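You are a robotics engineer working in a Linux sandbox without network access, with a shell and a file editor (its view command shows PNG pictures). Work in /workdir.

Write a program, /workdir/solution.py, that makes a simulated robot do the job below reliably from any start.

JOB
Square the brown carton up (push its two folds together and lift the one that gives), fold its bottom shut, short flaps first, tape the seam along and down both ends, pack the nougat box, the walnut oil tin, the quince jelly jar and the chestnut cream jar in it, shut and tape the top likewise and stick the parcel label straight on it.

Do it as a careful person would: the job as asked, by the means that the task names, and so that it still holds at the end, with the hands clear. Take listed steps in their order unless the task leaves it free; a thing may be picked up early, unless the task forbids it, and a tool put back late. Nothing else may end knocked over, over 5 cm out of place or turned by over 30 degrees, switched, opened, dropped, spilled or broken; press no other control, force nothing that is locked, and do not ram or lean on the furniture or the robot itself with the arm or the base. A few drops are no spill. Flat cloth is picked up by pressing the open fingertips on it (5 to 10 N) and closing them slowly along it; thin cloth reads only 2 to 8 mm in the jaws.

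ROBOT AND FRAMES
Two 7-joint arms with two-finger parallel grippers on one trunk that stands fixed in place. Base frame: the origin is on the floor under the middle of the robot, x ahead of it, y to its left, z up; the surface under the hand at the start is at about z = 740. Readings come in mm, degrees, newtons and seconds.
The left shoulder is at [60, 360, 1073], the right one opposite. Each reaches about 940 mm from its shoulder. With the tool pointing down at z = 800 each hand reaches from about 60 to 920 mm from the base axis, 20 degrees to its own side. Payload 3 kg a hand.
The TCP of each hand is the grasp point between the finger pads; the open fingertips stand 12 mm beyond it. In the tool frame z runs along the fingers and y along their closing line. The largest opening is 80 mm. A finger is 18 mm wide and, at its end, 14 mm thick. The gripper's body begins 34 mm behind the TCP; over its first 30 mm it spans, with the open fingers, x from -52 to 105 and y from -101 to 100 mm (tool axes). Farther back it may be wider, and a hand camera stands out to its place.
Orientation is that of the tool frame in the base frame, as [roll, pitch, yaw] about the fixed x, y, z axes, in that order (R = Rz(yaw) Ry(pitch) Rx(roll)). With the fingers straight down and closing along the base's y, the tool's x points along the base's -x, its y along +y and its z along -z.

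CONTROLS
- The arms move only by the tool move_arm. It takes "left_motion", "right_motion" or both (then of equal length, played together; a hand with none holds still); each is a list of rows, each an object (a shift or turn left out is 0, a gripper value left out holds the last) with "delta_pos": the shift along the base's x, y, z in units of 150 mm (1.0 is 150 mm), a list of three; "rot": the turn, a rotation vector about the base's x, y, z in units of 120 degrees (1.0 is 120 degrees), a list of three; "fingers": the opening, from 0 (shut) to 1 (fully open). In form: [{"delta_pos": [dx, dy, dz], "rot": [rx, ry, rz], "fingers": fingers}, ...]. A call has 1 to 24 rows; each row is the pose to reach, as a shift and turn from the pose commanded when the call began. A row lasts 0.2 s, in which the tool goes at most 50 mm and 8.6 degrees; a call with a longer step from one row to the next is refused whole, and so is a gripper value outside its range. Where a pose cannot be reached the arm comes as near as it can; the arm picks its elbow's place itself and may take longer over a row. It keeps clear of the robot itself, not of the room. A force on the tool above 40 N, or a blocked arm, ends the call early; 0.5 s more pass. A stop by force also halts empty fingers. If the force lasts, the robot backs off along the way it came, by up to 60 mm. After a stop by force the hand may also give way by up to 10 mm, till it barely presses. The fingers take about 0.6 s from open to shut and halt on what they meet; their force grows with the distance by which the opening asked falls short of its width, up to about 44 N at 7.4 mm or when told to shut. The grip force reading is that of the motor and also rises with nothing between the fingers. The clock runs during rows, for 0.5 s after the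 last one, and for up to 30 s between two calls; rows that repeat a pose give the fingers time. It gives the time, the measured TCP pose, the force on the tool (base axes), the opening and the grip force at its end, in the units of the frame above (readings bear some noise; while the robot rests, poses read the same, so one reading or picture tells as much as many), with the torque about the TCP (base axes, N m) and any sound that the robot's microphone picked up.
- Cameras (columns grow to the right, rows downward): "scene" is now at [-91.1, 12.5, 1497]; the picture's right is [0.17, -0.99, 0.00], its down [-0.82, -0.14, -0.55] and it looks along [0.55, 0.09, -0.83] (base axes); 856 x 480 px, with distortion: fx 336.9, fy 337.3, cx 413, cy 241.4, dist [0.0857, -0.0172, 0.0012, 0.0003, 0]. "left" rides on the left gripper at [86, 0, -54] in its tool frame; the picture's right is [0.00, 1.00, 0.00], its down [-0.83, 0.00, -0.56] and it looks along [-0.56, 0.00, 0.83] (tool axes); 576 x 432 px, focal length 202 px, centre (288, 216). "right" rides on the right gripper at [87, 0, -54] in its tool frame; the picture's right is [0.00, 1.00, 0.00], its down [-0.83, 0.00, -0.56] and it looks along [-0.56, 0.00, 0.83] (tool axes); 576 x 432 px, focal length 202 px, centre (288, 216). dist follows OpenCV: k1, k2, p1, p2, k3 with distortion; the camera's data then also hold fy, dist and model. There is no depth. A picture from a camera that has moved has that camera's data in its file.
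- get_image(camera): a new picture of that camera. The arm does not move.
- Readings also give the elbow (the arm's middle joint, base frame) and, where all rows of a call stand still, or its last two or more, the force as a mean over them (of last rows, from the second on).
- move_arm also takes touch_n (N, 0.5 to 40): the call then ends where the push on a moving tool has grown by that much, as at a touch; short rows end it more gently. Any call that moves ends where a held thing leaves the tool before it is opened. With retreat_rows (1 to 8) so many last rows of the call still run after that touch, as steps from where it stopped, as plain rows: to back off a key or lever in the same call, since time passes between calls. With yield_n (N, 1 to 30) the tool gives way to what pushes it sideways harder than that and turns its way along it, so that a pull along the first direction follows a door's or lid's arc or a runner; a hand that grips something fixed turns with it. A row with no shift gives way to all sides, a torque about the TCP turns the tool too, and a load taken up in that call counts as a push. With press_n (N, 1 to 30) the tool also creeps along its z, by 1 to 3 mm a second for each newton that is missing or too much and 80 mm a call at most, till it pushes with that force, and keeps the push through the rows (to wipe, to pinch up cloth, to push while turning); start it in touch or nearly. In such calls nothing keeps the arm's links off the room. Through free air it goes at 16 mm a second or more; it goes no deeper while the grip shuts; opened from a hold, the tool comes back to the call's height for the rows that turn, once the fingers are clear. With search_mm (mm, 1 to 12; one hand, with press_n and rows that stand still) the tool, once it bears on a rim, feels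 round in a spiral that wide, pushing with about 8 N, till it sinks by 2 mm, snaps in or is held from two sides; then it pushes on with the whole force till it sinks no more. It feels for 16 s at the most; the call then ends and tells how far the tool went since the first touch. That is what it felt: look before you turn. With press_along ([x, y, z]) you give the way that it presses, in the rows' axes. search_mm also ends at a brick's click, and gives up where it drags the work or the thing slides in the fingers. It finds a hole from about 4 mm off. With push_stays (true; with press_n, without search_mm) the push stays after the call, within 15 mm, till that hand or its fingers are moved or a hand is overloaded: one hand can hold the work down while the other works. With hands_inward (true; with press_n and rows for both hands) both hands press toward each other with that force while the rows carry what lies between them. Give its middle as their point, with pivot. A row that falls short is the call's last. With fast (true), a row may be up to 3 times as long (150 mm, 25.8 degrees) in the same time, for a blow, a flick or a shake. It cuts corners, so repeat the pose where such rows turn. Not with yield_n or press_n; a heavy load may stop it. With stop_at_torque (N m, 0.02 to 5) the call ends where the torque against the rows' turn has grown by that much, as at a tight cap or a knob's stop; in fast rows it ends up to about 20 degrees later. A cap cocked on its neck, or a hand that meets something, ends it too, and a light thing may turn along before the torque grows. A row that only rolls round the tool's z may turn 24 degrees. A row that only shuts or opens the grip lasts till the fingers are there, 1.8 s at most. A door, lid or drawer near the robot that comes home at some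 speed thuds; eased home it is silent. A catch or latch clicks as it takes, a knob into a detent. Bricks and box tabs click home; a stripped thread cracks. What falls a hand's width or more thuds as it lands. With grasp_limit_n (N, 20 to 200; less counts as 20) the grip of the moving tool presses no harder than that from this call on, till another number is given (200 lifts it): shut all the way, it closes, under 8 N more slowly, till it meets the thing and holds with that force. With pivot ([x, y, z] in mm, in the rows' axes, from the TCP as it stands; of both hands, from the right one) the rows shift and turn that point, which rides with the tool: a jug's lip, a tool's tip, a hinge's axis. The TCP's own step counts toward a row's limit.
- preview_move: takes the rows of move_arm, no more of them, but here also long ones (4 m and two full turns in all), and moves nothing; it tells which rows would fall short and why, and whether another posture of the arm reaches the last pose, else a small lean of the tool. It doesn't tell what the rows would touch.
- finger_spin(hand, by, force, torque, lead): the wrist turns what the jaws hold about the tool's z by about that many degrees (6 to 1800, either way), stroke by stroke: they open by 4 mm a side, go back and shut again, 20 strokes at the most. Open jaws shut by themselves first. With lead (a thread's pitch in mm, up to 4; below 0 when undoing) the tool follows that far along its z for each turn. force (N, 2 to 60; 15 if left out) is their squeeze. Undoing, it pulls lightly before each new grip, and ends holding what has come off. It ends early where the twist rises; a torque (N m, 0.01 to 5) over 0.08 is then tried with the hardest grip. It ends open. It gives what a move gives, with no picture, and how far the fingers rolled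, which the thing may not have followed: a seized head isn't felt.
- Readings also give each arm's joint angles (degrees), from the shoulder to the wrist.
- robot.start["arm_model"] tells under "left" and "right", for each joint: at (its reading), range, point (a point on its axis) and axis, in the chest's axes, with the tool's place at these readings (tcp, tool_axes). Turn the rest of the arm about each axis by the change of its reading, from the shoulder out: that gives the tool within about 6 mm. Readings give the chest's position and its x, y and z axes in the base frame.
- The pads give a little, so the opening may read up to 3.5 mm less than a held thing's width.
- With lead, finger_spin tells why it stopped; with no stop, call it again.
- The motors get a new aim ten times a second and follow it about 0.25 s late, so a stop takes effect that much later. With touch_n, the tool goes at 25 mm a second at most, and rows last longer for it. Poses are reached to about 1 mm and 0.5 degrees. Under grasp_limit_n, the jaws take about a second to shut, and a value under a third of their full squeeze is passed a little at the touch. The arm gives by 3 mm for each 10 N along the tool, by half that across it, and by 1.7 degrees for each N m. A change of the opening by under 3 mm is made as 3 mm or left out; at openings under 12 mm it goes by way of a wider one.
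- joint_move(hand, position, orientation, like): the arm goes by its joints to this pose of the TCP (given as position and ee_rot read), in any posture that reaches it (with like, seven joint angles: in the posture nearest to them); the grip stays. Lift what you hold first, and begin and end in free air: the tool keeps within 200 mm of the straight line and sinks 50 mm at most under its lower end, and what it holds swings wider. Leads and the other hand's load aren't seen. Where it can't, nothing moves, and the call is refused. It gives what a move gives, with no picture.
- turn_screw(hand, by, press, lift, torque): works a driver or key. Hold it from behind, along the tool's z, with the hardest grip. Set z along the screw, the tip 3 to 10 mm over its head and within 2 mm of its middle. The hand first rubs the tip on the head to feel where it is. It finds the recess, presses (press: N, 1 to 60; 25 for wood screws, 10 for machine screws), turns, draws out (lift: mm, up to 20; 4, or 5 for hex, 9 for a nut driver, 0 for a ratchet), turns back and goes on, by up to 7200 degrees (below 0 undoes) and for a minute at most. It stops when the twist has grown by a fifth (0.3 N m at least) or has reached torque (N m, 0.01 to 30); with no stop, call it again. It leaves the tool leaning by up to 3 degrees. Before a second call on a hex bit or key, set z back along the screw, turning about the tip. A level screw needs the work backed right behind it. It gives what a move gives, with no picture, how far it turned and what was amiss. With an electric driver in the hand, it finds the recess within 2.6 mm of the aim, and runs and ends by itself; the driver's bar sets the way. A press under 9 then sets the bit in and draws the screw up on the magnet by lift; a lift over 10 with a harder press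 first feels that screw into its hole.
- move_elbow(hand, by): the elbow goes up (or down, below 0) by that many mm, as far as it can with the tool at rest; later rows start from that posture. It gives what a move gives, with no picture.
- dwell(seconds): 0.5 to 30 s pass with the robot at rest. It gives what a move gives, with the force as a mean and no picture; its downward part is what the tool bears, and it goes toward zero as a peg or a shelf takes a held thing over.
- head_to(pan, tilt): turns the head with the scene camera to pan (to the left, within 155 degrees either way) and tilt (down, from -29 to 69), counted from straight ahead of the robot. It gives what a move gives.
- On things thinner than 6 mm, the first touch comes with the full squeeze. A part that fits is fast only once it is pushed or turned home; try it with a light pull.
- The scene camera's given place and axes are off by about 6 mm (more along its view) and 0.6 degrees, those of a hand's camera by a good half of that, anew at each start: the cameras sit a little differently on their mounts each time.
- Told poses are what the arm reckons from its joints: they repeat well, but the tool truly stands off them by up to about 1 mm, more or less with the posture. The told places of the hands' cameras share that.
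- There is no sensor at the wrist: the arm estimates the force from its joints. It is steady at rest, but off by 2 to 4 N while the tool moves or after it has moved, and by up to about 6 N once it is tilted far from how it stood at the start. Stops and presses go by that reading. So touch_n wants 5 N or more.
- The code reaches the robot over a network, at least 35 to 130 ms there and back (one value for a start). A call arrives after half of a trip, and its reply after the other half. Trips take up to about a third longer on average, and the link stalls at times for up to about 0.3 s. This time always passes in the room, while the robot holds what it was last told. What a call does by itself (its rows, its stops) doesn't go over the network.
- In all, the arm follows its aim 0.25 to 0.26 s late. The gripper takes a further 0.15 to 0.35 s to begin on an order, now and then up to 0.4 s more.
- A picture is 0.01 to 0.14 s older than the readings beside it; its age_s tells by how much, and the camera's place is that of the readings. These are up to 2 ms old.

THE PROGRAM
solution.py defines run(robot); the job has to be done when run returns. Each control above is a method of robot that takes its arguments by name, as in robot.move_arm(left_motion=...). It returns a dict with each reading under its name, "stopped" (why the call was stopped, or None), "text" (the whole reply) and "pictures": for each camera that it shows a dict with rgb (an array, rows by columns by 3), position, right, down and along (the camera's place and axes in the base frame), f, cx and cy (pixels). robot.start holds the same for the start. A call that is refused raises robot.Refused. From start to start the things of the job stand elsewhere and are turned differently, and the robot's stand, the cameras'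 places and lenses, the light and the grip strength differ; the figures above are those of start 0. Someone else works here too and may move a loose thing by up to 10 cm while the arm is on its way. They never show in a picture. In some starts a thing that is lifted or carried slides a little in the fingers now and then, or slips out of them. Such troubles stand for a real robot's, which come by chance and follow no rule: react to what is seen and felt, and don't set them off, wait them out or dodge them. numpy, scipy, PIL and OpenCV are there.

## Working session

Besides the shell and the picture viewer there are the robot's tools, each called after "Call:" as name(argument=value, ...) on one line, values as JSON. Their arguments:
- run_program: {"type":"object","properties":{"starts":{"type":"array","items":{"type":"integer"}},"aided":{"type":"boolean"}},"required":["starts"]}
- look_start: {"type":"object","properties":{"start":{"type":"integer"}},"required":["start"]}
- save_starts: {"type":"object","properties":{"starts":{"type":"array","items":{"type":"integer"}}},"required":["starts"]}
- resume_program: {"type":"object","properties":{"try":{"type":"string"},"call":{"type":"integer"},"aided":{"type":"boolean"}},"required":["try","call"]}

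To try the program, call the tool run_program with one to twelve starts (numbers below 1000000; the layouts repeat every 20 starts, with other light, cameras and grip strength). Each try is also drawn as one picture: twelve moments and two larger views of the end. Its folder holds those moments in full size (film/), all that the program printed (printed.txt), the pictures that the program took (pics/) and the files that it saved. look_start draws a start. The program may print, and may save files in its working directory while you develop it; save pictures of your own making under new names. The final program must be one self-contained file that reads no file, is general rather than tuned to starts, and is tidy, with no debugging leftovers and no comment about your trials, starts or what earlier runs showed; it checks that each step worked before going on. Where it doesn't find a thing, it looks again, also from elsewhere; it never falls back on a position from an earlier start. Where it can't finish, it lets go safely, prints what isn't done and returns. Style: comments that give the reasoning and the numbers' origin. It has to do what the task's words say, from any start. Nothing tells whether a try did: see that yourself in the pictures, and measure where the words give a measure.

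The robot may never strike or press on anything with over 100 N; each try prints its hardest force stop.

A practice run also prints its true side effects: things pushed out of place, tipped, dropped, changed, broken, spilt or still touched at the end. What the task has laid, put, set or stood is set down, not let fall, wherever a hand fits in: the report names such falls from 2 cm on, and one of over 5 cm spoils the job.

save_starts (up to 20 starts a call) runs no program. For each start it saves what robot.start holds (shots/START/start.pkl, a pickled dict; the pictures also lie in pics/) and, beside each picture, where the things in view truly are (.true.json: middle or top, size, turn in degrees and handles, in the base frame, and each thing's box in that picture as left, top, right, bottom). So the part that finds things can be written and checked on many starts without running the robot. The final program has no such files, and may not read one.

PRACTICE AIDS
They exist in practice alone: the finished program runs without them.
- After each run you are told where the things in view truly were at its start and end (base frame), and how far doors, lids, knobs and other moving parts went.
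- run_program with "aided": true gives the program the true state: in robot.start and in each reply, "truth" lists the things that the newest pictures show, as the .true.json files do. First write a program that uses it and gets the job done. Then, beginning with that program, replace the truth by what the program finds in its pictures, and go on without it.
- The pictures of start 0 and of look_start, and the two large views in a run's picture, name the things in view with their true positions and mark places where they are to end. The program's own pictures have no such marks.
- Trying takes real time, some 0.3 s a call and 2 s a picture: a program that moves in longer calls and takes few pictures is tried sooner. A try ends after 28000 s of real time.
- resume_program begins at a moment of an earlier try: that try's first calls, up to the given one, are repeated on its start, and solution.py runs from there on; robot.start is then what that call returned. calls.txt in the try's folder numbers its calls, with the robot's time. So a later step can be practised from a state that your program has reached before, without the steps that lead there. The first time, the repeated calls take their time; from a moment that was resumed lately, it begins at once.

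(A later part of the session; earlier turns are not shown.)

```bash
cd /workdir && sed -n 1,440p src/d_job.py
```

```text
# --------------------------------------------------------------------------------------------------------- job

# Grips on the tape gun, as the hand's pose in the gun's axes. Both take the handle's front end, near the weight.
CARRY_GRIP = vec(-35, -17, 32), frame(-Z, -X)
WORK_GRIP = vec(-35, -17, 32), turn(Y, -25) @ frame(-Z, X)
ROLLER = vec(141.5, -49.5, 29)                              # the middle of its roller, whose radius is 12
TAB = 46                                                    # the leaflet shows the tape half way down the end walls

# How each good is packed: its place (along u, v and up), the camera's side there, the hand's lean from that side,
# and how far from the middle and how deep the fingers take it. The hand (202 by 157 mm) only fits
# into the carton, or over its rim, in these ways. The short flaps make the floor 4 mm higher at the ends.
Packing = namedtuple('Packing', 'slot camera lean offset depth')
PACKING = {
    NOUGAT: Packing(vec(0, -30, 5), Y, 12, 22, 14),
    TIN: Packing(vec(0, 46.5, 5), Y, 15, 0, 32),
    QUINCE: Packing(vec(-55, 0, 9), X, 0, 0, 12),
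    CHESTNUT: Packing(vec(55, 0, 9), -X, 0, 0, 12),
}
SQUEEZE = {NOUGAT: (41, 20)}                                # the thin box gives by 3 mm under the gentlest grip, 20 N
CIRCLE = np.vstack([drum(0, 0, 140, [0]), drum(0, 0, 210, [120])])  # the room in which the carton and the fingers turn
FOOTING = drum(0, 0, 105, [0])                              # this much of it has to be table
EDGE = (-9, 0, 12)                                          # the fingertips' edge away from the camera


def swings(a, b):
    """Ways from one pose to another with the wrist turning either way round."""
    middle = between(a, b, 0.5)
    return [[a, middle, b], [a, (middle[0], turn(Z, 180) @ middle[1]), b]]


def load_points(block, grip):
    """The hand and what it holds, in tool axes."""
    return np.vstack([hand_points(30), (block.points(30) - grip[0]) @ grip[1]])


class Job:
    def __init__(self, robot):
        self.rig = Rig(robot)
        self.eyes, self.things = Eyes(self.rig), self.rig.things
        self.carton = self.station = self.gun_home = None
        self.expected, self.attempt, self.packed = [], 0, set()

    # ------------------------------------------------------------------------------------------ ways of working

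    def achieve(self, what, done, action, tries=3):
        """Acts on the carton and looks at it until it is as it should be."""
        for self.attempt in range(tries):
            if done(self.carton):
                return
            self.expected = []                              # the action says how it may leave the carton
            note('ACT', what, action.__name__, '#%d' % self.rig.robot.n)
            try:
                action(self.carton)
            except Trouble as trouble:
                print(f'While trying to {what}: {trouble}')
                note('TROUBLE', what, trouble)
                self.expected *= not isinstance(trouble, Cramped)
                self.back_off()
            self.carton = self.eyes.carton(*self.expected, self.carton)
            tr(self.rig)
        if not done(self.carton):
            raise Trouble(f'could not {what}')

    def back_off(self):
        """Lets go and draws the hands back along their fingers, then up."""
        rig = self.rig
        for hand in HANDS:
            if rig.aim[hand][0][2] < CLEAR - 5:
                with suppress(Trouble):
                    rig.grip(hand, min(80, rig.width(hand) + 12))
                    rig.slide(hand, -40 * rig.aim[hand][1][:, 2], step=10)
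        for hand in HANDS:
            with suppress(Trouble):
                rig.rise(hand)

    def best(self, options, enough=10, least=0):
        """The first option (hand, ..., its way or both hands' ways) that is followed with ease, else the easiest."""
        eases = []
        for option in options:
            ways = option[-1] if isinstance(option[-1], dict) else {option[0]: option[-1]}
            eases.append((self.rig.ease(**ways), option))
            if eases[-1][0] >= enough:
                break
        ease, option = max(eases, key=lambda pair: pair[0], default=(0, None))
        note('  best', len(eases), round(ease))
        if ease <= least:
            raise Cramped('neither arm finds a way')
        return option

    def free_place(self, wish, cloud, footing, but=(), also=()):
        """The place near a wish at which a cloud of points is clear of all things and others are on the table.

        The arms' reach is wide but shallow, so it rather gives way sideways.
        """
        spots = Plan(level(wish), (300, 400), 10).points.reshape(-1, 3)
        spots = spots[self.eyes.table.distance(spots[:, None] + footing).max(1) < 0]
        blocks = [thing for name, thing in self.things.items() if name not in but] + list(also)
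        for spot in spots[np.argsort(np.linalg.norm((spots - level(wish)) * (3, 1, 0), axis=1))]:
            if all(block.distance(cloud + spot).min() > 8 for block in blocks):
                return spot
        return None

    def take(self, name, choose):
        """Grips a thing. choose gives (hand, opening, way) for it; the way begins with the grip."""
        rig, eyes = self.rig, self.eyes
        for _ in range(4):
            before = self.things[name]
            hand, opening, way = choose(before)
            over = shifted(way[0], Z * 70)
            rig.prepare(fingers=opening, but=name, **{hand: [over] + way})
            rig.move(**{hand: over})
            if not eyes.spot(name, [eyes.view(hand)], before.foot):       # someone may have moved it meanwhile
                eyes.find(name, eyes.overview(before.foot))
                continue
            thing = self.things[name]
            twist = wrap(thing.yaw - before.yaw, 360 if name == GUN else 180) * (len(KINDS[name].yaws) > 1)
            if distance(thing.foot, before.foot) < 7 and abs(twist) < 7:
                grip = thing.foot + turn(Z, twist) @ (way[0][0] - before.foot), turn(Z, twist) @ way[0][1]
                rig.move(step=15, **{hand: [shifted(grip, Z * 50), grip]})
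                if not 15 < rig.grip(hand, *SQUEEZE.get(name, (0, 200))) < opening - 3 or rig.squeeze(hand) < 5:
                    raise Trouble(f'the fingers missed the {name}')
                note('  took', name, rig.width(hand), rig.squeeze(hand), rig.force(hand).round())
                return hand, opening, [grip] + way[1:]
        raise Trouble(f'the {name} is not where it seemed to be')

    def grips(self, name, thing, packing, camera=-X):
        """Grips on a good, as (opening, pose): first those with the most room and the camera on the given side."""
        size, found = 2 * KINDS[name].body.half, []
        for angle in {NOUGAT: (0, 180), TIN: (0, 180, 90, 270)}.get(name, range(0, 360, 30)):
            along = heading(thing.yaw + angle)
            pose = (thing.foot + along * packing.offset + Z * (size[2] - packing.depth + 12),
                    leaning(along, -along, packing.lean))
            for slack in (22, 12):
                opening = size[int(angle % 180 == 0)] + slack
                room = self.rig.room([shifted(pose, Z * 200), pose], hand_points(opening), name, [self.carton.block()])
                if room > 2:
                    edgewise = name == TIN and angle % 180 > 0
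                    found.append((min(room, 8) + slack / 2 + 2 * along @ camera - 6 * edgewise, opening, pose))
                    break
        return [grip[1:] for grip in sorted(found, key=lambda grip: -grip[0])]

    def carry(self, name, choose):
        """Takes a good along a way whose last poses lead straight down to its place, and lets go there."""
        rig = self.rig
        hand, _, way = self.take(name, choose)
        width, thing = rig.width(hand), self.things[name]
        try:
            rig.move(step=10, **{hand: at_height(way[0], min(way[0][0][2] + 40, way[1][0][2]))})
            rig.move(step=30, **{hand: way[1:-2]})
            rig.move(step=10, **{hand: way[-2]})
            rig.move(step=4, **{hand: way[-1]})
        except Trouble:
            if abs(rig.width(hand) - width) < 4 and rig.squeeze(hand) > 5:      # still in the hand: back to where it stood
                rig.move(step=25, **{hand: [at_height(rig.aim[hand], way[1][0][2]), way[2], way[1]]})
                rig.move(step=8, **{hand: way[0]})
            raise
        note('  carried', name, rig.force(hand).round(), KNOWN.get(name, {}).get('foot_top_z'))
        if abs(rig.width(hand) - width) > 4 or rig.squeeze(hand) < 5:
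            raise Trouble(f'the {name} has slipped from the fingers')
        foot, axes = compose(compose(way[-1], inverse(way[0])), (thing.foot, turn(Z, thing.yaw)))
        self.things[name] = KINDS[name].body.put(foot, bearing(axes[:, 0]))
        rig.grip(hand, width + 14)
        rig.move(step=15, **{hand: [way[-2], shifted(way[-2], Z * 60)]})

    # ------------------------------------------------------------------------------------------------ making room

    def survey(self):
        """Finds everything and takes the gun out of the way."""
        self.carton = self.eyes.survey()
        self.gun_home = self.things[GUN]
        self.choose_station()
        self.move_gun(self.gun_stands())

    def choose_station(self):
        """The place where the carton is worked on has room for it lying flat and for the hands at their widest."""
        flat, lying = Carton(-Y * HALF_SHORT, -90, lying=True, skew=2), Carton((0, 0), -90, lying=True, shut_below=True)
        poses = self.rolling_way(lying, lying.but(lying=False), 'left', 45)[::2]
        poses += self.rolling_way(Carton((0, 0), -90, lying=False), lying, 'left', 45)[::2]
        poses += [self.left_stop(flat, a, -15) for a in (2, 60, 75, 92)]
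        shape = np.vstack([hand_points(80, 30), drum(0, 0, 55, (-130, -200))])            # with the wrist
        hands = np.vstack([shape @ R.T + p - Z * TABLE for p, R in poses])
        cloud = np.vstack([flat.block().points(25) - Z * TABLE, hands + Y * 8, CIRCLE])
        self.station = self.free_place(vec(500, -180), cloud, FOOTING, but=[GUN])
        if self.station is None or self.station[1] < -290:  # so far right, the left arm would be at full stretch
            self.station = self.free_place(vec(500, -180), cloud, FOOTING, but=[GUN, *GOODS])
        if self.station is None:
            raise Trouble('there is no room on the table')
        note('station', self.station, 'table', self.eyes.table.foot)
        for name in GOODS * 2:
            if name in self.things and self.things[name].distance(cloud + self.station).min() < 5:
                with suppress(Trouble):
                    self.set_aside(name, self.things[name].foot, cloud + self.station)
                self.back_off()
                self.eyes.find(name, self.eyes.overview(self.things[name].foot, 200))

    def set_aside(self, name, wish, keep_free):
        """Moves a good or, if it is hemmed in, a neighbour of it."""
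        foot = self.things[name].foot
        around = np.vstack([keep_free, Block(foot, (170, 170, 20)).points(25)])
        for good in sorted(set(GOODS) & set(self.things), key=lambda good: distance(self.things[good].foot, foot)):
            with suppress(Cramped):
                return self.move_good(good, *((wish, keep_free) if good == name else (self.things[good].foot, around)))
        raise Cramped(f'the {name} is hemmed in')

    def move_good(self, name, wish, keep_free):
        """Moves a good as near to a wish as it can stand clear of some points, with room round it for the hand."""
        rig, body, carton = self.rig, KINDS[name].body, self.carton.block()
        upright = PACKING[name]._replace(lean=0, offset=0, depth=23 if name == TIN else 12)
        others = [thing for other, thing in self.things.items() if other != name] + [carton]

        def moves(thing):
            spots = Plan(level(wish), (300, 400), 20).points.reshape(-1, 3)
            for spot in spots[np.argsort(np.linalg.norm(spots - level(wish), axis=1))]:
                moved = body.put(spot, thing.yaw)
                if (self.eyes.table.distance(spot) < -60 and distance(spot, thing.foot) > 20 and spot[0] < 680
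                        and min(other.distance(moved.points(15)).min() for other in others) > 35
                        and moved.distance(keep_free).min() > 20
                        and all(self.grips(name, body.put(spot + 6 * heading(a), thing.yaw), PACKING[name])
                                for a in (0, 120, 240))):
                    yield spot - thing.foot

        def lifts(thing):
            for by, (opening, grip), hand in product(islice(moves(thing), 3), self.grips(name, thing, upright)[:4], HANDS):
                low = rig.room([grip, shifted(grip, by)], load_points(thing, grip), name, [carton]) > 5
                way = [shifted(grip, by * share + Z * (15 if low else 100)) for share in (0, 0.5, 1)]
                if rig.room(way + [shifted(grip, by)], hand_points(opening), name, [carton]) > 3:
                    yield hand, opening, [grip] + way + [shifted(grip, by + Z * 14), shifted(grip, by)]

        def slides(thing):
            top, cloud = thing.foot + Z * (2 * body.half[2] + 5), thing.points(15)
            gap = min(4, min(other.distance(cloud).min() for other in others) - 1)
            for by in moves(thing):
                if rig.room([(0 * by, np.eye(3)), (by, np.eye(3))], cloud, name, [carton]) > gap:
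                    for hand, angle in product(HANDS, (180, 135, 225, 90, 270)):
                        way = [place(point, leaning(heading(angle))) for point in (top + Z * 100, top, top + by)]
                        if rig.room(way, hand_points(0), name, [carton]) > 3:
                            yield hand, by, way

        rig.park(*HANDS)
        try:
            note('  aside', name)
            return self.carry(name, lambda thing: self.best(lifts(thing)))
        except Cramped:
            if name != NOUGAT:
                raise
        # Where the low box leaves no room for the fingers, their tips slide it away by its top.
        thing = self.things[name]
        hand, by, way = self.best(islice(slides(thing), 30))
        note('  slide', by)
        rig.prepare(fingers=0, but=name, **{hand: way})
        rig.move(**{hand: way[0]})
        if not self.eyes.spot(name, [self.eyes.view(hand)], thing.foot) or distance(self.things[name].foot, thing.foot) > 7:
            raise Trouble(f'the {name} is not where it was')
        rig.move(step=15, **{hand: way[1]})
        if rig.feel(hand, -Z, 6, 12):
            rig.slide(hand, by, step=8)
            self.things[name] = body.put(thing.foot + by, thing.yaw)
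        return rig.slide(hand, Z * 60, step=15)

    def gun_stands(self):
        """Places for the gun beside the station; with its head towards the robot it is the easiest to work with."""
        bench = Block(self.station - Y * 30, (330, 720, 300))
        wish = bench.centre - X * 40 - Y * 420
        for yaw in (195, 170, 220, 45, 70, 20):
            cloud = KINDS[GUN].body.points(25) @ turn(Z, yaw).T
            foot = self.free_place(wish, cloud, cloud * 0.9, but=[GUN], also=[bench])
            if foot is not None and all(self.rig.ease(right=[compose((foot, turn(Z, yaw)), grip)]) > 8
                                        for grip in (WORK_GRIP, CARRY_GRIP)):
                yield foot, yaw

    def move_gun(self, stands):
        """Carries the gun, level and low, to the first of these places (foot, yaw) that it can be taken to."""
        rig, body, stands = self.rig, KINDS[GUN].body, list(stands)

        def options(gun):
            for lift in (70, 200):
                for foot, yaw in stands:
                    start, end = (compose((p, turn(Z, a)), CARRY_GRIP) for p, a in ((gun.foot, gun.yaw), (foot, yaw)))
                    for way in swings(shifted(start, Z * lift), shifted(end, Z * lift)):
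                        if rig.room(way, load_points(body, CARRY_GRIP), GUN, [self.carton.block()]) > 15:
                            yield 'right', 60, [start] + way + [end]

        for _ in range(4):
            gun = self.things[GUN]
            if any(distance(gun.foot, foot) < 20 and abs(wrap(gun.yaw - yaw)) < 10 for foot, yaw in stands):
                return
            try:
                way = self.take(GUN, lambda gun: self.best(options(gun)))[2]
                rig.move(right=way[1], step=12)
                rig.move(right=way[2:-1], step=25, swing=6)
                self.set_gun_down(way[-1], CARRY_GRIP)
            except Trouble as trouble:
                print(f'While moving the tape gun: {trouble}')
                note('TROUBLE gun', trouble)
                self.rescue_gun(CARRY_GRIP)
            self.eyes.find(GUN, [self.eyes.view('right'), self.eyes.view('scene')])
        raise Trouble('could not move the tape gun')

    def set_gun_down(self, pose, grip):
        """Lowers the gun till the table bears it, whichever way it hangs, and lets go."""
        rig = self.rig
        rig.move(right=shifted(pose, Z * 25), step=20)
        rig.move(right=shifted(pose, Z), step=5)
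        foot, axes = compose(pose, inverse(grip))
        self.things[GUN] = KINDS[GUN].body.put(foot, bearing(axes[:, 0]))
        rig.grip('right', 60)
        rig.slide('right', Z * 70, step=20)
        rig.rise('right')

    def rescue_gun(self, grip):
        """After a mishap: if the gun is still in the hand, it goes back where it was taken from."""
        rig, gun = self.rig, self.things[GUN]
        if 15 < rig.width('right') < 30:
            pose = compose((gun.foot, turn(Z, gun.yaw)), grip)
            with suppress(Trouble):
                if distance(rig.aim['right'][0], pose[0]) > 10:
                    rig.prepare(loaded=True, but=GUN, right=[pose])
                self.set_gun_down(pose, grip)
        self.back_off()

    def drag(self, carton):
        """Two spread fingertips press the lying carton flat and take it to the station; it turns late, when clear."""
        rig, goal = self.rig, carton.but(foot=self.station - Y * HALF_SHORT, yaw=-90, skew=2)
        self.expected = [goal, goal.but(skew=20, foot=goal.foot + Y * 5)]
        flat = level(carton.wall('front')[0]) + carton.u * HALF_SHORT
        press = [place(flat + carton.u * 150 * (cosd(a) - 1) + Z * (13 + 150 * sind(a)), leaning(-carton.v))
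                 for a in np.linspace(max(carton.skew, 2), 2, 6)]
        way = [place(flat + s * (goal.foot - flat) + Z * 18, leaning(-heading(carton.yaw + 90 + s * s * (
            goal.yaw - carton.yaw)))) for s in np.linspace(0, 1, 7)]
        rig.prepare(fingers=80, right=press + way)
        rig.move(right=shifted(press[0], Z * 30))
        rig.move(right=press, step=8)
        down = rig.feel('right', -Z, 9, 18) or 18
        rig.move(right=[shifted(pose, -Z * down) for pose in way[1:]], step=10, swing=3)
        rig.slide('right', Z * 30 + Y * 3, step=5)
        rig.slide('right', Z * 40 + Y * 15, step=10)

    # --------------------------------------------------------------------------------------------- squaring up

    def square_up(self):
        """Opens the lying carton and stands it on its top flaps."""
        def go_on(carton):
            astray = distance(level(carton.wall('front')[0]), self.station) > 25 or abs(carton.yaw + 90) > 6
            if astray and carton.skew < 8 and self.attempt < 3:
                return self.drag(carton)
            try:
                if carton.skew > 65:
                    return self.roll(carton)
                return self.prise(carton) if carton.skew < 8 else self.crank(carton)
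            except Cramped:
                self.choose_station()
                return self.drag(carton)

        self.achieve('square the carton up', lambda c: not c.lying, go_on, tries=12)

    @staticmethod
    def left_stop(carton, angle, push):
        """The left fingers' side against the left fold. As the wall there rises they lean away, and then climb it."""
        lean, up = np.interp(angle, [30, 60, 85], [0, 27, 42]), np.interp(angle, [60, 85], [0, 30])
        fold = level(carton.wall('front')[0] - carton.u * HALF_LONG)
        return place(fold + carton.u * (push + up * cosd(angle)) + Z * (1 + 18 * sind(lean) + up * sind(angle)),
                     leaning(-carton.u, -carton.u, lean), EDGE)

    def prise(self, carton):
        """Pushes the folds together and lifts the right one along its arc, which leaves the carton ajar."""
        rig, u = self.rig, carton.u
        self.expected = [carton.but(skew=19, foot=carton.foot - u * 4)]
        hinge = carton.wall('front')[0] + u * HALF_LONG

        def poses(angles, push=None):
            ways = {'left': [], 'right': []}
            for a in angles:                                # 11 mm too far is 30 N, which starts the right fold
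                k = push or np.interp(a, [6, 10, 14, 20, 30, 45], [11 + self.attempt / 2, 8, 5, 3, 1, 0])
                fold = hinge + 150 * (u * cosd(a) + Z * sind(a)) + CARD * (u * sind(a) - Z * cosd(a))
                ways['left'].append(self.left_stop(carton, min(a, 52), k))
                ways['right'].append(place(fold - u * k, leaning(u, u, -3), (-9, 0, np.interp(a, [2, 6], [8.5, 6]))))
            return ways

        beside, arc = poses([2], -15), poses([2, 6, 10, 14, 20, 30, 40, 50, 58])
        rig.prepare(fingers=0, **{hand: beside[hand] + arc[hand] for hand in HANDS})
        rig.move(**{hand: shifted(beside[hand][0], Z * 40) for hand in HANDS})
        rig.move(step=12, **beside)
        rig.move(step=3, **poses([2]))
        note('  pushed', rig.force('left').round(), rig.force('right').round())
        rig.move(step=4, swing=3, **arc)
        tr(rig, 'top')
        rig.move(step=6, swing=3, **poses([50, 40, 30, 20, 12], -1))     # eased back, or it would jump
        rig.move(step=15, left=shifted(rig.aim['left'], Z * 30 - u * 10), right=shifted(rig.aim['right'], Z * 30 + u * 20))

    def crank(self, carton):
        """Takes the raised fold between the open fingers and swings it well past upright, as it springs back."""
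        rig, u = self.rig, carton.u
        front = carton.wall('front')[0]
        self.expected = [carton.but(skew=a, foot=front + u * HALF_SHORT * cosd(a)) for a in (77, 45, 13)]

        def notch(a, gap=None):
            """One finger lies outside the fold, the other so far above the upper wall (below 0 it presses)."""
            gap = np.interp(a, [72, 88, 100, 130], [1, -5.5, -5, -2.5]) if gap is None else gap
            lean = np.interp(a, [10, 30, 110, 150], [20, 25, 25, 10])
            out, up = 150 * cosd(a), 150 * sind(a)
            z = up + CARD + gap - 45 * sind(lean)
            corners = [(out + CARD * sind(a), up - CARD * cosd(a)), (out, up + CARD)]
            touches = [x - (height - z) * sind(lean) / cosd(lean) for x, height in corners if height > z]
            if a > 30 and z < corners[0][1]:
                touches.append(out + ((z - up) * cosd(a) + CARD) / sind(a))
            R = leaning(-carton.v, u, lean)
            return place(front + u * (HALF_LONG + max(touches)) + Z * z, R, (0, 22.5 * np.sign(R[:, 1] @ u), 12))

        first = max(10, min(carton.skew - 3, 60))
        rise, over = np.r_[first, np.arange(first + 3, 92, 4), 92], [notch(a) for a in np.linspace(94, 131, 15)]
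        right, left = [notch(a) for a in rise], [self.left_stop(carton, max(a, 60), -1 - 2.5 * (a > 70)) for a in rise]
        start = shifted(right[0], u * 4)
        rig.prepare(fingers=0, right=[start] + right + over, left=left[:1] + left + left[-1:] * 15)
        rig.grip('right', 45)
        rig.move(left=shifted(left[0], Z * 40 - u * 12), right=shifted(start, Z * 50))
        rig.move(left=shifted(left[0], -u * 12), right=start, step=6)
        rig.move(left=left[0], step=4)
        rig.move(left=left, right=right, step=4, swing=3)
        tr(rig, 'at 92')
        rig.slide('left', -u * 10, step=1.5)                # past upright the right finger alone pins the carton down
        tr(rig, 'free')
        rig.slide('left', Z * 60 - u * 15)
        rig.rise('left')
        rig.move(right=over, step=4)
        tr(rig, 'at 131')
        rig.move(right=[notch(a, -3.5) for a in np.linspace(129, 80, 22)], step=5)
        rig.move(right=[notch(80, 4)] + [notch(a, 4) for a in range(78, 65, -2)], step=1.5)
        rig.slide('right', u * 20 + Z * 80, step=8)

    # -------------------------------------------------------------------------------------------------- folding

    def fold(self):
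        """Shuts the upper flaps, short ones first. Left alone, they spring back to about 55 and 40 degrees."""
        def long_ones_in(c):
            return min(c.flap('front'), c.flap('back')) > 25

        self.achieve('fold the short flaps', lambda c: long_ones_in(c) or min(c.flap('left'), c.flap('right')) > 42,
                     self.fold_short)
        self.achieve('fold the long flaps', long_ones_in, self.fold_long)
```

```bash
cd /workdir && sed -n 441,860p src/d_job.py
```

```text
    def fold_short(self, carton):
        """The fingertips press on a flap's free edge and take it along its arc, past level."""
        rig, R = self.rig, leaning(-carton.v, carton.v, 20)
        self.expected = [carton.but(skew=90, flaps=np.where([0, 1, 0, 1], 56, carton.flaps))]
        arcs = [[place(carton.on_flap(side, a, 76) - 3 * carton.wall(side)[2], R, EDGE)
                 for a in np.linspace(carton.flap(side), 110, 23)] for side in ('right', 'left') if carton.flap(side) < 48]
        high = carton.middle[2] + 210
        rig.park('left')
        rig.prepare(fingers=0, right=sum(arcs, []))
        for arc in arcs:
            rig.move(right=[at_height(arc[0], high), shifted(arc[0], Z * 20)])
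            rig.move(right=shifted(arc[0], Z * 6), step=5)
            down = (rig.feel('right', -Z, 5, 13) or 9) - 6
            note('  edge', down)
            arc = [shifted(pose, -Z * down * max(0, 1 - k / 8)) for k, pose in enumerate(arc)]
            rig.move(right=arc[1:], step=4)
            rig.move(right=arc[:9:-1] + [at_height(arc[10], high)], step=12)
            tr(rig, 'short')

    def fold_long(self, carton):
        """The open right hand holds both short flaps down till the front flap covers them; then the back one."""
        rig, u, v = self.rig, carton.u, carton.v
        self.expected = [carton.but(flaps=[42, 86, 42, 86])]
        R = leaning(-v, v, 20)
        rolled = turn(v, -14) @ R                           # one short flap after the other, so that they don't meet

        def on_left_flap(angle):
            return place(carton.on_flap('left', angle, 76, 0) + Z * CARD * sind(angle) + v * 2 - u * 9, rolled,
                         (-9, 54 * np.sign(rolled[:, 1] @ -u), 12))

        def sweep(side, end, aside):
            """Fingers that lean out over a corner wedge the flap's edge inward, then press it down."""
            out = carton.wall(side)[2]
            R = leaning(unit(out + u * end), unit(out + u * end), 33)
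            spot = tip(R, 0, -out - 2 * Z)
            way = [place(carton.on_flap(side, a, 74) + u * end * 88, R, spot * (0, 1, 1))
                   for a in np.linspace(min(carton.flap(side), 30) - 5, 45, 8)]
            way += [place(carton.on_flap(side, a, np.interp(a, [55, 90], [67, 60])) + u * end * 88, R, spot)
                    for a in (55, 65, 75, 85, 90)]
            return [shifted(way[0], u * end * aside + Z * 60), shifted(way[0], Z * 20 + out * 10)] + way + [
                shifted(way[-1], -Z * 2)]

        hold = [on_left_flap(a) for a in (54, 62, 70)] + [place(carton.middle + v * 2 + Z * 50.5, R, EDGE)]
        front, back = sweep('front', -1, 200), sweep('back', 1, 50)
        rig.park('left')
        rig.prepare(fingers=80, right=hold)
        rig.move(right=shifted(hold[0], Z * 25))
        rig.move(right=hold, step=5, swing=3)
        tr(rig, 'held')
        rig.prepare(fingers=0, left=front[:11])
        rig.move(left=front[:2])
        rig.move(left=front[2:11], step=5)
        rig.slide('right', Z * 100 + v * 30, step=15)
        rig.move(left=front[11:], step=4)
        rig.slide('right', u * 150 + Z * 50)
        rig.prepare(fingers=0, right=back)
        rig.move(right=back[:2])
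        rig.move(right=back[2:], step=5)
        tr(rig, 'shut')
        rig.move(left=front[:8:-1], right=back[:8:-1], step=8)
        rig.move(left=[shifted(front[9], Z * 40), front[0]], right=[shifted(back[9], Z * 40), back[0]])

    # --------------------------------------------------------------------------------------------------- taping

    def shift(self, carton, foot, yaw):
        """One stroke that turns the standing carton between the open hands towards a yaw.

        Before and after, they push it towards a place, across the walls that they touch. The left hand is at ease
        on walls that face between 70 and 160 degrees, so a half turn takes three strokes.
        """
        rig, wanted = self.rig, yaw - carton.yaw
        facing = [(wrap(carton.yaw + 90 * k), half) for k, half in enumerate((113.5, 78.5) * 2)]
        by, normal, half = max(((np.clip(a + wanted, 70, 160) - a, a, half) for a, half in facing if 62 < a < 168),
                               key=lambda stroke: stroke[0] * np.sign(wanted))
        normals = np.array([heading(normal), heading(normal + by)])
        before, after = normals * np.linalg.solve(normals @ normals.T + 0.02 * np.eye(2),
                                                  normals @ (foot - carton.foot))[:, None]
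        turns = round((carton.yaw + by + 60) / 180)         # the walls are named anew as the back comes to the front
        self.expected = [carton.but(foot=carton.foot + before + after, yaw=carton.yaw + by - 180 * turns,
                                    flaps=np.roll(carton.flaps, 2 * turns))]
        note('  stroke', carton.foot, carton.yaw, by, normal)

        def stroke(start, camera):
            def at(share, gap, moved):
                out = heading(start + by * share)
                R = leaning(out * camera, out, 10)
                return place(carton.top - Z * 32 + moved + out * (half + gap), R, tip(R, 0, -out))

            return ([at(0, 20, Z * 80), at(0, 20, 0), at(0, -1.5, 0)] + [at(s, -1.5, before) for s in np.linspace(0, 1, 7)]
                    + [at(1, gap, before + after + Z * up) for gap, up in ((-1.5, 0), (14, 0), (14, 80))])

        # Once the top is shut, the right hand's camera may also stand in over it.
        options = [{'left': stroke(normal, 1), 'right': stroke(normal + 180, camera)}
                   for camera in ((-1, 1) if carton.shut_above else (1,))]
        ways, = self.best((ways,) for ways in options if rig.room(ways['right'], hand_points(80)) > 3)
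        rig.prepare(fingers=80, **ways)
        for first, last, step in ((0, 1, 45), (1, 2, 12), (2, 3, 4), (3, 4, 10), (4, 7, 10), (7, 10, 10), (10, 11, 10), (11, 13, 20)):
            rig.move(step=step, swing=4, **{hand: poses[first:last] for hand, poses in ways.items()})
            tr(rig, 'shift %d' % last)

    @staticmethod
    def roller_at(carton, grip, out, up, tilt=35):
        """The hand that holds the roller so far right of the seam's middle and above it, the gun tilted back."""
        axes = turn(carton.v, tilt) @ np.column_stack([-Z, carton.u, -carton.v])
        return compose(place(carton.top + carton.u * out + Z * up, axes, ROLLER), grip)

    def strip_way(self, carton, grip=WORK_GRIP):
        spots = [(220, 120), (150, -TAB), (126, -TAB), (126, 12), (110, 12, 15), (-25, 12, 15), (-5, 112, 25), (220, 120)]
        return [self.roller_at(carton, grip, *spot) for spot in spots]

    def tape(self):
        """Two strips that overlap in the middle; each runs up an end wall and along the seam."""
        # The right arm, so near its own shoulder, needs the seam turned a little to the left.
        also = [self.gun_home] if self.carton.shut_below else []
        x = self.carton.foot[0]
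        foot = self.free_place(vec(x, np.interp(x, [380, 460], [-100, -170])), CIRCLE, FOOTING * 0.9, also=also)
        foot = self.carton.foot if foot is None else foot
        ways = [(yaw, self.strip_way(self.carton.but(foot=(x, foot[1]), yaw=yaw)))
                for yaw in (-60, -50, -70, -40)]
        self.rig.park('left')
        yaw = self.best(('right', yaw, way) for yaw, way in ways
                        if self.rig.room(way, load_points(KINDS[GUN].body, WORK_GRIP), GUN) > 0)[1]
        note('tape at', foot, yaw)

        def go_on(carton):
            eyes, top, u, v = self.eyes, carton.top, carton.u, carton.v
            if strips and not eyes.taped(eyes.views, top - u * 45, top - u * 105, v):
                return self.shift(carton, foot, yaw - 180)
            if abs(carton.yaw - yaw) > 6:
                return self.shift(carton, foot, yaw)
            self.lay_strip(carton)
            edge = top + u * (HALF_LONG + CARD)
            near, far = eyes.glance('right', edge + u * 60 + Z * 95, u), eyes.overview(carton.foot)
            beside = near + [view for view in far if view.name == 'right']            # only these see the end wall
            if eyes.taped(near + far, top, edge - u * 8, v) and eyes.taped(beside, edge - Z * 8, edge - Z * 42, v):
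                strips.append(carton)
                self.carton = carton.but(shut_above=True)

        strips = []
        self.achieve('tape the seam', lambda c: len(strips) == 2, go_on, tries=11)

    def hold_shut(self, carton):
        """The open left hand presses both long flaps down at the left end, one after the other."""
        rig, u, v = self.rig, carton.u, carton.v
        R, spot = leaning(u, -u, 25), carton.top - u * 80
        rolled = turn(u, 14) @ R
        way = [place(spot + v * (78 - 76 * sind(a) + CARD * cosd(a)) + Z * (76 * cosd(a) + up), rolled,
                     (-9, 40 * np.sign(rolled[:, 1] @ v), 12)) for a, up in ((28, 21), (28, -16), (46, -12))]
        way += [place(spot + Z * 25, R, EDGE), place(spot, R, EDGE)]
        rig.prepare(fingers=80, left=way)
        rig.move(left=way[0])
        rig.move(left=way[1:], step=5, swing=3)
        rig.slide('left', -Z * 7, step=2)                   # the arm gives: this is about 12 N
        tr(rig, 'hold')

    def lay_strip(self, carton):
        rig, u = self.rig, carton.u
        self.expected = [carton.but(shut_above=True)]
        rig.park('right')
        self.hold_shut(carton)
        try:
            pick = self.take(GUN, lambda gun: ('right', 60, [compose((gun.foot, turn(Z, gun.yaw)), WORK_GRIP)]))[2][0]
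            lying = self.eyes.gun_in_hand(WORK_GRIP)
            rig.slide('right', Z * 30, step=8)
            rig.move(right=at_height(pick, 1000), step=20)
            rig.prepare(loaded=True, but=GUN, right=self.strip_way(carton))
            rig.move(right=self.strip_way(carton)[0], step=25)
            grip = slipped(WORK_GRIP, self.eyes.gun_in_hand(WORK_GRIP) - lying)
            gun_truth(rig, grip)

            def at(*spot):
                return self.roller_at(carton, grip, *spot)

            # Tape is laid wherever the roller presses with 4 N or more, so both faces are found by touch.
            rig.move(right=at(150, -TAB), step=20)
            rig.move(right=at(132, -TAB), step=5)
            wall = 132 - (rig.feel('right', -u, 5, 17) or 13) - 1
            note('  wall', wall)
            rig.move(right=at(wall, -4), step=4)
            rig.move(right=[at(132, -2), at(130, 20), at(108, 20, 15)], step=6)
            top = 20 - (rig.feel('right', -Z, 6, 17) or 13)
            note('  top', top)
            rig.move(right=at(-25, top, 15), step=5)
            gun_truth(rig, grip)
            rig.move(right=at(-5, 112, 25), step=15)        # the tape parts as the gun is lifted
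            rig.move(right=at(220, 120), step=25)
            rig.slide('left', Z * 25, step=8)
            rig.rise('left')
            pose = compose(compose(pick, inverse(WORK_GRIP)), grip)
            rig.prepare(loaded=True, but=GUN, right=[pose])
            self.set_gun_down(pose, grip)
        except Trouble:
            self.rescue_gun(WORK_GRIP)
            raise

    # --------------------------------------------------------------------------------------------- turning over

    def turn_over(self):
        def go_on(carton):
            if not carton.lying and (abs(carton.yaw + 90) > 8 or abs(carton.foot[1] - self.station[1]) > 15):
                self.shift(carton, self.station, -90)
            else:
                self.roll(carton)

        self.choose_station()
        self.achieve('turn the carton over', lambda c: c.shut_below and not c.lying, go_on, tries=7)

    @staticmethod
    def rolling_way(carton, after, hand, ahead):
        """A finger's back presses on an end wall; at 48 degrees the hand's body clears the carton.

        It presses off the middle, to keep the hand off the table. The carton that is still open leans to the right,
        so it is taken near the top, and higher on the right: the squeeze then holds it square.
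        """
        u, side = carton.u, 1 if hand == 'right' else -1
        leans = carton.lying and not carton.shut_below
        up = 42 if leans else 25 * carton.lying
        contact = Z * (up + 3 * side * leans) - carton.v * 34
        square = carton.but(skew=90, foot=carton.foot + u * up * cosd(carton.skew) * leans)
        sag = Z * (HALF_SHORT + up) * (1 - sind(carton.skew)) * leans
        was, will = square.middle[2] - TABLE, after.middle[2] - TABLE + 2 * carton.lying

        def at(angle, squeeze, lift):
            R = turn(u, ahead - angle) @ leaning(-carton.v, u * side, 48)
            middle = square.foot + (after.foot - square.foot) * angle / 90 + Z * (
                was * cosd(angle) + will * sind(angle) + lift)
            return place(middle + turn(u, -angle) @ contact + u * side * (113.5 - squeeze), R, tip(R, 80, -u * side))

        return ([shifted(at(0, gap, 0), -sag) for gap in (-25, -3)] + [at(0, 5, 0)]
                + [at(a, 5, 5) for a in range(0, 91, 10)] + [at(90, 5, 0), at(90, -20, 0)])

    def roll(self, carton):
        """Squeezes the end walls between both hands and rolls the top away by a quarter turn, on to the station."""
        rig = self.rig
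        after = carton.but(foot=self.station, lying=not carton.lying, shut_below=carton.shut_below or not carton.lying,
                           shut_above=False, flaps=[0] * 4)
        self.expected = [after]
        ways = {}
        for hand, aheads in (('left', (45, 35, 25, 55)), ('right', (30, 20, 40, 50))):
            options = [(hand, ahead, self.rolling_way(carton, after, hand, ahead)) for ahead in aheads]
            ways[hand] = self.best((option for option in options if rig.room(option[2], hand_points(80)) > 3), 6)[2]
        rig.prepare(fingers=80, **ways)
        for first, last, step in ((0, 1, 45), (1, 2, 8), (2, 4, 2), (4, 13, 12), (13, 14, 3), (14, 15, 6)):
            rig.move(step=step, swing=5, **{hand: poses[first:last] for hand, poses in ways.items()})
            tr(rig, 'roll %d' % last)

    # -------------------------------------------------------------------------------------------------- packing

    def set_long_flaps(self, low, high, outward):
        """Brings the long flaps between two angles. They spring back by 20 degrees, or by half of a wide bend."""
        def wrong(carton):
            return [side for side in ('back', 'front') if not low < carton.flap(side) < high]

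        def plan(carton, sides, hand, lean):
            """The other hand's hold on a short flap, and this hand's ways along the long ones."""
            end, ways = carton.u * (1 if hand == 'right' else -1), []
            for side in sides:
                out, angle = carton.wall(side)[2], carton.flap(side)
                R = turn(carton.u, 12 * (side == 'back')) @ leaning(end, end, 15)         # away from the leaflet
                if angle >= high:                           # the fingertips push on its inner face
                    way = [place(carton.on_flap(side, a, 58, 0) + end * 50 + Z * 2, R, tip(R, 0, out - Z))
                           for a in np.linspace(angle + 16, outward, 12)]
                else:                                       # the fingers' back pushes on its free edge
                    way = [place(carton.on_flap(side, a) + end * 50 - Z * 14, R, tip(R, 0, -out - Z))
                           for a in np.linspace(angle, 8, 8)]
                    way.insert(0, shifted(way[0], out * 14))
                ways.append([at_height(way[0], 1000), shifted(way[0], Z * 50)] + way)
            hold = carton.middle - end * 111.7 + Z * 113, leaning(-carton.v, -carton.v, lean)
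            whole = [shifted(ways[0][0], end * 170)] + sum(ways, [])
            return hand, hold, ways, {hand: whole, HANDS[hand == 'left']: [hold] * len(whole)}

        def bend(carton):
            rig = self.rig
            rig.park(*HANDS)
            plans = [plan(carton, wrong(carton)[:count], hand, lean) for count in range(len(wrong(carton)), 0, -1)
                     for hand, lean in (('right', 20), ('left', 0), ('right', 0), ('left', -15))]
            hand, hold, ways, both = self.best((p for p in plans if rig.room(p[-1][p[0]], hand_points(0)) > 3), 9)
            holder, aside = HANDS[hand == 'left'], both[hand][0]
            bent = np.isin(SIDES, wrong(carton)[:len(ways)])
            self.expected = [carton.but(flaps=np.where(bent, outward / 2 + 1, carton.flaps))]
            rig.prepare(fingers=0, **both)
            rig.grip(holder, 30)
            rig.move(**{holder: shifted(hold, Z * 40)})
            rig.move(step=10, **{holder: hold})
            rig.grip(holder, 0)
            rig.slide(holder, -Z * 4, step=2)               # pressed down, the carton stays in place
            for way in ways:
                rig.move(**{hand: way[:2]})
                rig.move(step=15, **{hand: way[2]})
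                rig.move(step=8, **{hand: way[3:]})
                tr(rig, 'bent')
                rig.move(step=15, **{hand: way[-2::-1]})
            rig.move(**{hand: aside})
            rig.move(step=2, **{holder: hold})
            rig.grip(holder, 30)

        self.achieve('bend the long flaps', lambda c: not wrong(c), bend, tries=5)

    def pack(self):
        self.set_long_flaps(-90, -35, outward=-100)         # spread, so that the hand's body gets down to the rim
        for name in GOODS:
            self.achieve(f'pack the {name}', lambda c: name in self.packed, lambda c: self.stow(c, name), tries=6)
        self.set_long_flaps(-32, 1, outward=-30)            # long flaps that lean in would jam the short ones

    def stowing_ways(self, name, thing):
        """Ways (hand, opening, poses) from a grip on a good to its place; it enters nearer the carton's middle."""
        carton, packing = self.carton, PACKING[name]
        axes = turn(Z, carton.yaw)
        camera = axes @ packing.camera
        for far_round, hand, (opening, grip) in product((0, 1), HANDS, self.grips(name, thing, packing, camera)[:6]):
            end = (carton.foot + axes @ packing.slot + camera * packing.offset + Z * (grip[0][2] - TABLE),
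                   leaning(camera, -camera, packing.lean))
            entry = shifted(end, -axes @ unit(level(packing.slot, 0)) * (2 if name == TIN else 7))
            way = swings(at_height(grip, 1000), at_height(entry, 1000))[far_round]
            if self.rig.room(way, hand_points(opening)) > 10:
                yield hand, opening, [grip] + way + [shifted(entry, Z * 110), shifted(entry, Z * 20), end]

    def stow(self, carton, name):
        """Packs a good; if it is hemmed in or too far off for that, it first comes nearer."""
        for good in GOODS:
            if good not in self.packed:
                self.eyes.find(good, self.eyes.views)
        self.rig.park(*HANDS)
        try:
            self.carry(name, lambda thing: self.best(self.stowing_ways(name, thing), least=4 * (self.attempt < 2)))
        except Cramped:
            return self.set_aside(name, carton.foot - carton.u * 280, carton.block().points(25))
        self.packed.add(name)
        del self.things[name]
        good_truth(self.rig, carton, name)

    # ------------------------------------------------------------------------------------------------ labelling

    def label(self):
        def labelled(carton):
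            shape = {'paper': [box((-45, 45), (-30, 30), carton.top[2] - TABLE + vec(0, 0.5))]}
            foot, yaw, score = search(self.eyes.views, shape, carton.foot, 90, carton.yaw + np.arange(-30, 31, 3))
            note('  label', turn(Z, -carton.yaw) @ (foot - carton.foot), yaw - carton.yaw, round(score, 2))
            return score > 0.4

        self.achieve('stick the label on', labelled, self.stick_label)

    @staticmethod
    def label_way(carton, feeder, middle, camera, askew):
        """The left hand's way from the label's end to where it lies. It may come askew in the label's plane."""
        def held(point, forward, slope):
            R = frame(forward * cosd(slope) - Z * sind(slope), np.cross(forward, Z) * camera) @ turn(Y, askew * camera)
            return place(point, R)

        into, u = heading(feeder.yaw + 90), carton.u
        end = feeder.foot + into * (LABEL_END + 16 - abs(askew) / 15) + Z * (LABEL_HEIGHT + 6)
        draw = [held(end + into * along + Z * up, into, 35) for along, up in ((-50, 10), (0, 0), (-90, 36), (-90, 150))]
        spots = (-13, 120), (-13, 66), (-13, 52), (-17, 46), (-21, 40), (-48, 40), (-68, 45), (-130, 80), (-130, 160)
        return draw + [held(middle + u * (along - abs(askew) / 4) + Z * up, u, 48) for along, up in spots]

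    def stick_label(self, carton):
        """The left hand draws the label off the feeder and lays it along a long flap; the right one presses it."""
        rig, eyes, u = self.rig, self.eyes, carton.u

        def dab(along):
            rig.move(right=place(middle + u * along + Z * 20, leaning(u, u, 25), (9, 0, 12)))
            rig.slide('right', -Z * 16, step=6)
            rig.feel('right', -Z, 8, 12)

        rig.park('right')
        views = eyes.glance('left', level(self.things[FEEDER].foot - X * 70, 940), -X) or eyes.views
        feeder = eyes.find(FEEDER, views)
        if search(views, {'paper': KINDS[FEEDER].shape['paper']}, feeder.foot, 10, [feeder.yaw])[2] < 0.3:
            raise Trouble('the label is not on its feeder')
        middles = [carton.top + carton.v * side for side in (-37, 37)]    # of a long flap, as the leaflet shows it
        options = [('left', middle, self.label_way(carton, feeder, middle, camera, askew))
                   for askew, camera, middle in product((0, -25, -38, 25), (1, -1), middles)]
        _, middle, way = self.best((o for o in options if rig.room(o[2], hand_points(50), FEEDER) > 3), 8)
        note('  option', [o[2] is way for o in options].index(True))
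        rig.prepare(fingers=50, but=FEEDER, left=way)
        rig.move(left=way[0])
        rig.move(left=way[1], step=8)
        rig.grip('left', 0)
        label_truth(rig, 'pinched')
        rig.move(left=way[2], step=5)
        label_truth(rig, 'drawn')
        rig.move(left=way[3:5], step=20, swing=5)
        rig.move(left=way[5], step=12)
        rig.move(left=way[6:9], step=4)
        label_truth(rig, 'laid')
        start = place(middle + u * 150 + Z * 100, leaning(u, u, 25))
        rig.prepare(fingers=14, right=[start, shifted(start, -u * 112 - Z * 100)])
        rig.move(right=start)
        dab(38)                                             # now that it sticks there, it peels off the lower finger
        rig.grip('left', 16)
        rig.move(left=way[9:11], step=4)
        rig.move(left=way[11:], step=15)
        rig.park('left')
        for along in (12, -14, -38):
            rig.slide('right', Z * 20, step=10)
            dab(along)
        rig.slide('right', Z * 40, step=10)
        label_truth(rig, 'dabbed')

    def tidy_up(self):
        self.back_off()
        if self.gun_home is not None:
            self.rig.park('left')
            self.move_gun([(self.gun_home.foot, self.gun_home.yaw)])
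        self.rig.park(*HANDS)

    def steps(self):
        return [('find everything and make room', self.survey), ('square the carton up', self.square_up),
                ('fold the bottom', self.fold), ('tape the bottom', self.tape), ('turn the carton over', self.turn_over),
                ('pack the goods', self.pack), ('fold the top', self.fold), ('tape the top', self.tape),
                ('stick the label on', self.label)]
```

```bash
cd /workdir && cat dev/aid.py && cat dev/rs && cat dev/dd && ls dev
```

```text
# ---- development aids
import pickle, time, traceback, warnings, base64
warnings.filterwarnings('ignore')
np.set_printoptions(precision=1,suppress=True,linewidth=200)
LOG=open('log.txt','w'); KNOWN={}; DATA=[]; RESUME=None; ROBOT=[None]
def note(*a):
    print(*a,file=LOG); LOG.flush()
def truth(rep):
    t=rep.get('truth') or []
    if isinstance(t,dict): t=t['things']
    return {x['name']:x for x in t}
def true_carton(like):
    """the true carton in the stance of like"""
    g=lambda n:vec(*KNOWN['brown carton'+n]['centre'])
    l,r,f,k=g(' left wall'),g(' right wall'),g(''),g(' back wall'); mid=(l+r+f+k)/4
    u=heading(KNOWN['brown carton']['yaw']); u=u if u@like.u>0 else -u
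    c=like.but(foot=mid,yaw=like.yaw+wrap(bearing(u)-like.yaw)); skew=KNOWN['brown carton left wall']['now']
    flaps=[]
    for side in SIDES:
        m,_,out,_,h=c.but(skew=skew).wall(side); p=m+c.axes[:,2]*(h+20)
        n=min((n for n in KNOWN if n.endswith(' flap')),key=lambda n:np.linalg.norm(vec(*KNOWN[n]['centre'])-p))
        flaps.append(KNOWN[n]['now'])
    return c.but(skew=skew,flaps=flaps)
def versus(eyes,name,got):
    try:
        if name=='carton':
            t=true_carton(got); return 'ERR',(got.foot-t.foot)[:2],round(got.yaw-t.yaw,1),round(got.skew-t.skew,1),got.flaps-t.flaps
        t=KNOWN[{'tape gun':'red tape gun'}.get(name,name)]; p=vec(*t['centre'][:2])
        if name==FEEDER: p=p-heading(t['yaw']+90)[:2]*12.4
        return 'ERR',got[:2]-p,0 if 'jar' in name else round(wrap(got[2]-t['yaw'],180),1)
    except KeyError: return ()
class Counted:
    def __init__(s,r,n=0): s.r=r; s.n=n; s.start=r.start; s.Refused=r.Refused; KNOWN.update(truth(r.start))
    def __getattr__(s,k):
        def f(**kw):
            out=getattr(s.r,k)(**kw); s.n+=1; s.last=out; T=truth(out)
            for n,t in T.items():
                if n in KNOWN and 'carton' not in n and np.linalg.norm(vec(*t['centre'])-KNOWN[n]['centre'])>12 and abs(t['centre'][2]-KNOWN[n]['centre'][2])<2 and t['foot_top_z'][0]<742: note('  MOVED #%d'%s.n,n,KNOWN[n]['centre'],t['centre'])
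            KNOWN.update(T)
            for l in out['text'].split('\n'):
                if l.startswith('heard') and not re.fullmatch(r'heard:( rip,?)+',l): note('  #%d'%s.n,l[:80])
            if out.get('stopped'): note('  #%d STOP'%s.n,out['stopped'][:150])
            return out
        return f
_view=Eyes.view
def _saving(self,name):
    v=_view(self,name); p=self.rig.robot.last['pictures'][name]
    DATA.append(dict(n=self.rig.robot.n,name=name,told=v.told,error=v.error.copy(),tone=self.table_tones[name],clear=np.packbits(v.clear>0.5),truth=pickle.dumps(KNOWN),pic={k:x for k,x in p.items() if k!='rgb'}))
    with open('views.pkl','ab') as f: pickle.dump(DATA[-1],f)
    return v
Eyes.view=_saving
def tr(rig,tag=''):
    f=KNOWN.get('brown carton'); fl=' / '.join(' '.join('%s%.0f'%(s[0],KNOWN.get('brown carton %s %s flap'%(s,end),{'now':0})['now']) for s in SIDES) for end in('bottom','top')) if f else ''
    note('   ',tag,'#%d'%rig.robot.n,f and (KNOWN['brown carton left wall']['now'],f['centre'],f['yaw'],f['tilt']),fl,'L',rig.force('left').round(),'R',rig.force('right').round())

def gun_truth(rig,grip):
    g=KNOWN.get('red tape gun')
    if g:
        p,R=compose(rig.pose('right'),inverse(grip)); c,h=(R.T@(vec(*x)-p)-Z*29 for x in(g['centre'],g['handles'][0]))
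        note('    gun in hand: centre err',c,'roller side err %.1f'%(c[2]+(c[2]-h[2])*141.5/93),rig.force('right').round())
def good_truth(rig,carton,name):
    g=KNOWN.get(name)
    if g: note('    packed',name,turn(Z,-carton.yaw)@(vec(*g['centre'])-carton.foot),g['yaw'],g['tilt'],g['foot_top_z'])
def label_truth(rig,tag):
    l=KNOWN.get('parcel label')
    if l: note('    label',tag,l['centre'],l['yaw'],l['tilt'],l['foot_top_z'],rig.force('left').round())
def save_job(job,k):
    e=job.eyes; B=lambda b:b and dict(b.__dict__)
    pickle.dump(dict(n=job.rig.robot.n,k=k,start={a:b for a,b in job.rig.robot.first.items() if a not in('pictures','truth')},things={n:B(b) for n,b in job.things.items()},
        table=B(e.table),errors=e.errors,tones=e.table_tones,mounts=e.mounts,home=B(job.gun_home),station=job.station,packed=job.packed,known=KNOWN,
        carton={n:getattr(job.carton,n) for n in('foot','yaw','lying','shut_below','shut_above','skew','flaps')}),open('ck_%d.pkl'%k,'wb'))
def boot(robot):
    r=Counted(robot); r.first=robot.start
    if not RESUME: return Job(r),0
    S=pickle.loads(base64.b64decode(RESUME)); r.n=S['n']; r.first=S['start']; KNOWN.update(S['known'])
    def B(d):
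        b=Block.__new__(Block); b.__dict__.update(d); return b
    r.start={**S['start'],**r.dwell(seconds=.5)}; r.start['arm_model']=S['start']['arm_model']
    r.start['pictures']={h:dict(position=X,right=X,down=Y,along=Z) for h in HANDS}
    job=Job(r); e=job.eyes; job.things.update({n:B(d) for n,d in S['things'].items()})
    e.table,e.errors,e.table_tones,e.mounts=B(S['table']),S['errors'],S['tones'],S['mounts']
    job.gun_home,job.station,job.packed,job.carton=B(S['home']),S['station'],S['packed'],Carton(**S['carton'])
    if CALL:
        r.get_image(camera='scene')
        r.n=CALL+1; job.carton=true_carton(job.carton.but(**STANCE))
    for n in FIX: t=KNOWN[n]; job.things[n]=KINDS[n].body.put(t['centre'],t['yaw'])
    job.carton=e.carton(job.carton)
    return job,S['k']
UNTIL=99; CALL=0; STANCE={}; FIX=[]
def run(robot):
    t0=time.time(); job=None
    try:
        job,first=boot(robot)
        for k,(what,step) in enumerate(job.steps()):
            if k<first: continue
            if k>=UNTIL: return
            note('==',k,what,'#%d'%job.rig.robot.n,'%.0fs'%(time.time()-t0)); step(); save_job(job,k+1)
        job.tidy_up(); note('DONE #%d'%job.rig.robot.n,'%.0fs'%(time.time()-t0),job.rig.reply.get('t'))
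    except Trouble as e: note('GAVE UP',e)
    except Exception: note(traceback.format_exc()[-900:])
#!/usr/bin/env python3
# rs [TRYDIR STEP] [until=K] : builds the development solution.py, optionally resuming from a checkpoint
import sys,glob,pickle,base64,os
os.chdir('/workdir')
s=''.join(open(f).read() for f in sorted(glob.glob('src/[a-d]_*.py'))+['dev/aid.py'])
a=[x for x in sys.argv[1:] if '=' not in x]
for x in sys.argv[1:]:
    if '=' in x: s+='\n%s=%s\n'%(x.split("=")[0].upper(),x.split("=",1)[1])
if a:
    d=sorted(glob.glob('runs/%s*'%a[0]))[0]; raw=open(f'{d}/ck_{a[1]}.pkl','rb').read()
    s+='\nRESUME=%r\n'%base64.b64encode(raw); print(os.path.basename(d),'call',pickle.loads(raw)['n'])
open('solution.py','w').write(s); compile(s,'solution.py','exec')
#!/bin/bash
cd /workdir; dev/rs; export OMP_NUM_THREADS=1; a=(); b=(); i=0; for s in "$@"; do if ((i++%2)); then b+=($s); else a+=($s); fi; done
(python3 dev/dry.py ${a[@]} > /tmp/d1 2>&1 & python3 dev/dry.py ${b[@]} > /tmp/d2 2>&1; wait); cat /tmp/d1 /tmp/d2 | grep -v "^  " | sed "s, table;,;,; s,  *, ,g; s, | HITS {},,; s,\. , ,g" | cut -c1-420
V.py
aid.py
arm.py
bench_spot.py
dd
dry.py
e1.py
e10.py
e10b.py
e11.py
e12.py
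e13.py
e14.py
e15.py
e16.py
e17.py
e18.py
e1b.py
e2.py
e3.py
e4.py
e5.py
e6.py
e7.py
e8.py
e9.py
f1.py
f2.py
f3.py
f4.py
f5.py
f6.py
f7.py
f8.py
filt.py
fitself.py
flaps.py
g0.py
geo.py
gunlog.py
h1.py
h2.py
h3.py
h4.py
h5.py
h6.py
h7.py
h8.py
k1.py
k2.py
kin.py
lay.py
layouts.pkl
lg
lg2
lib0.py
m.py
meet.py
mk
mklay.py
old_motion.py
old_stand_up.py
p1.py
p2.py
p3.py
p4.py
p5.py
p6.py
p7.py
p8.py
plot.py
q1.py
q2.py
rs
s1.py
show
sv.py
t_grip.py
t_meet.py
vt.py
```

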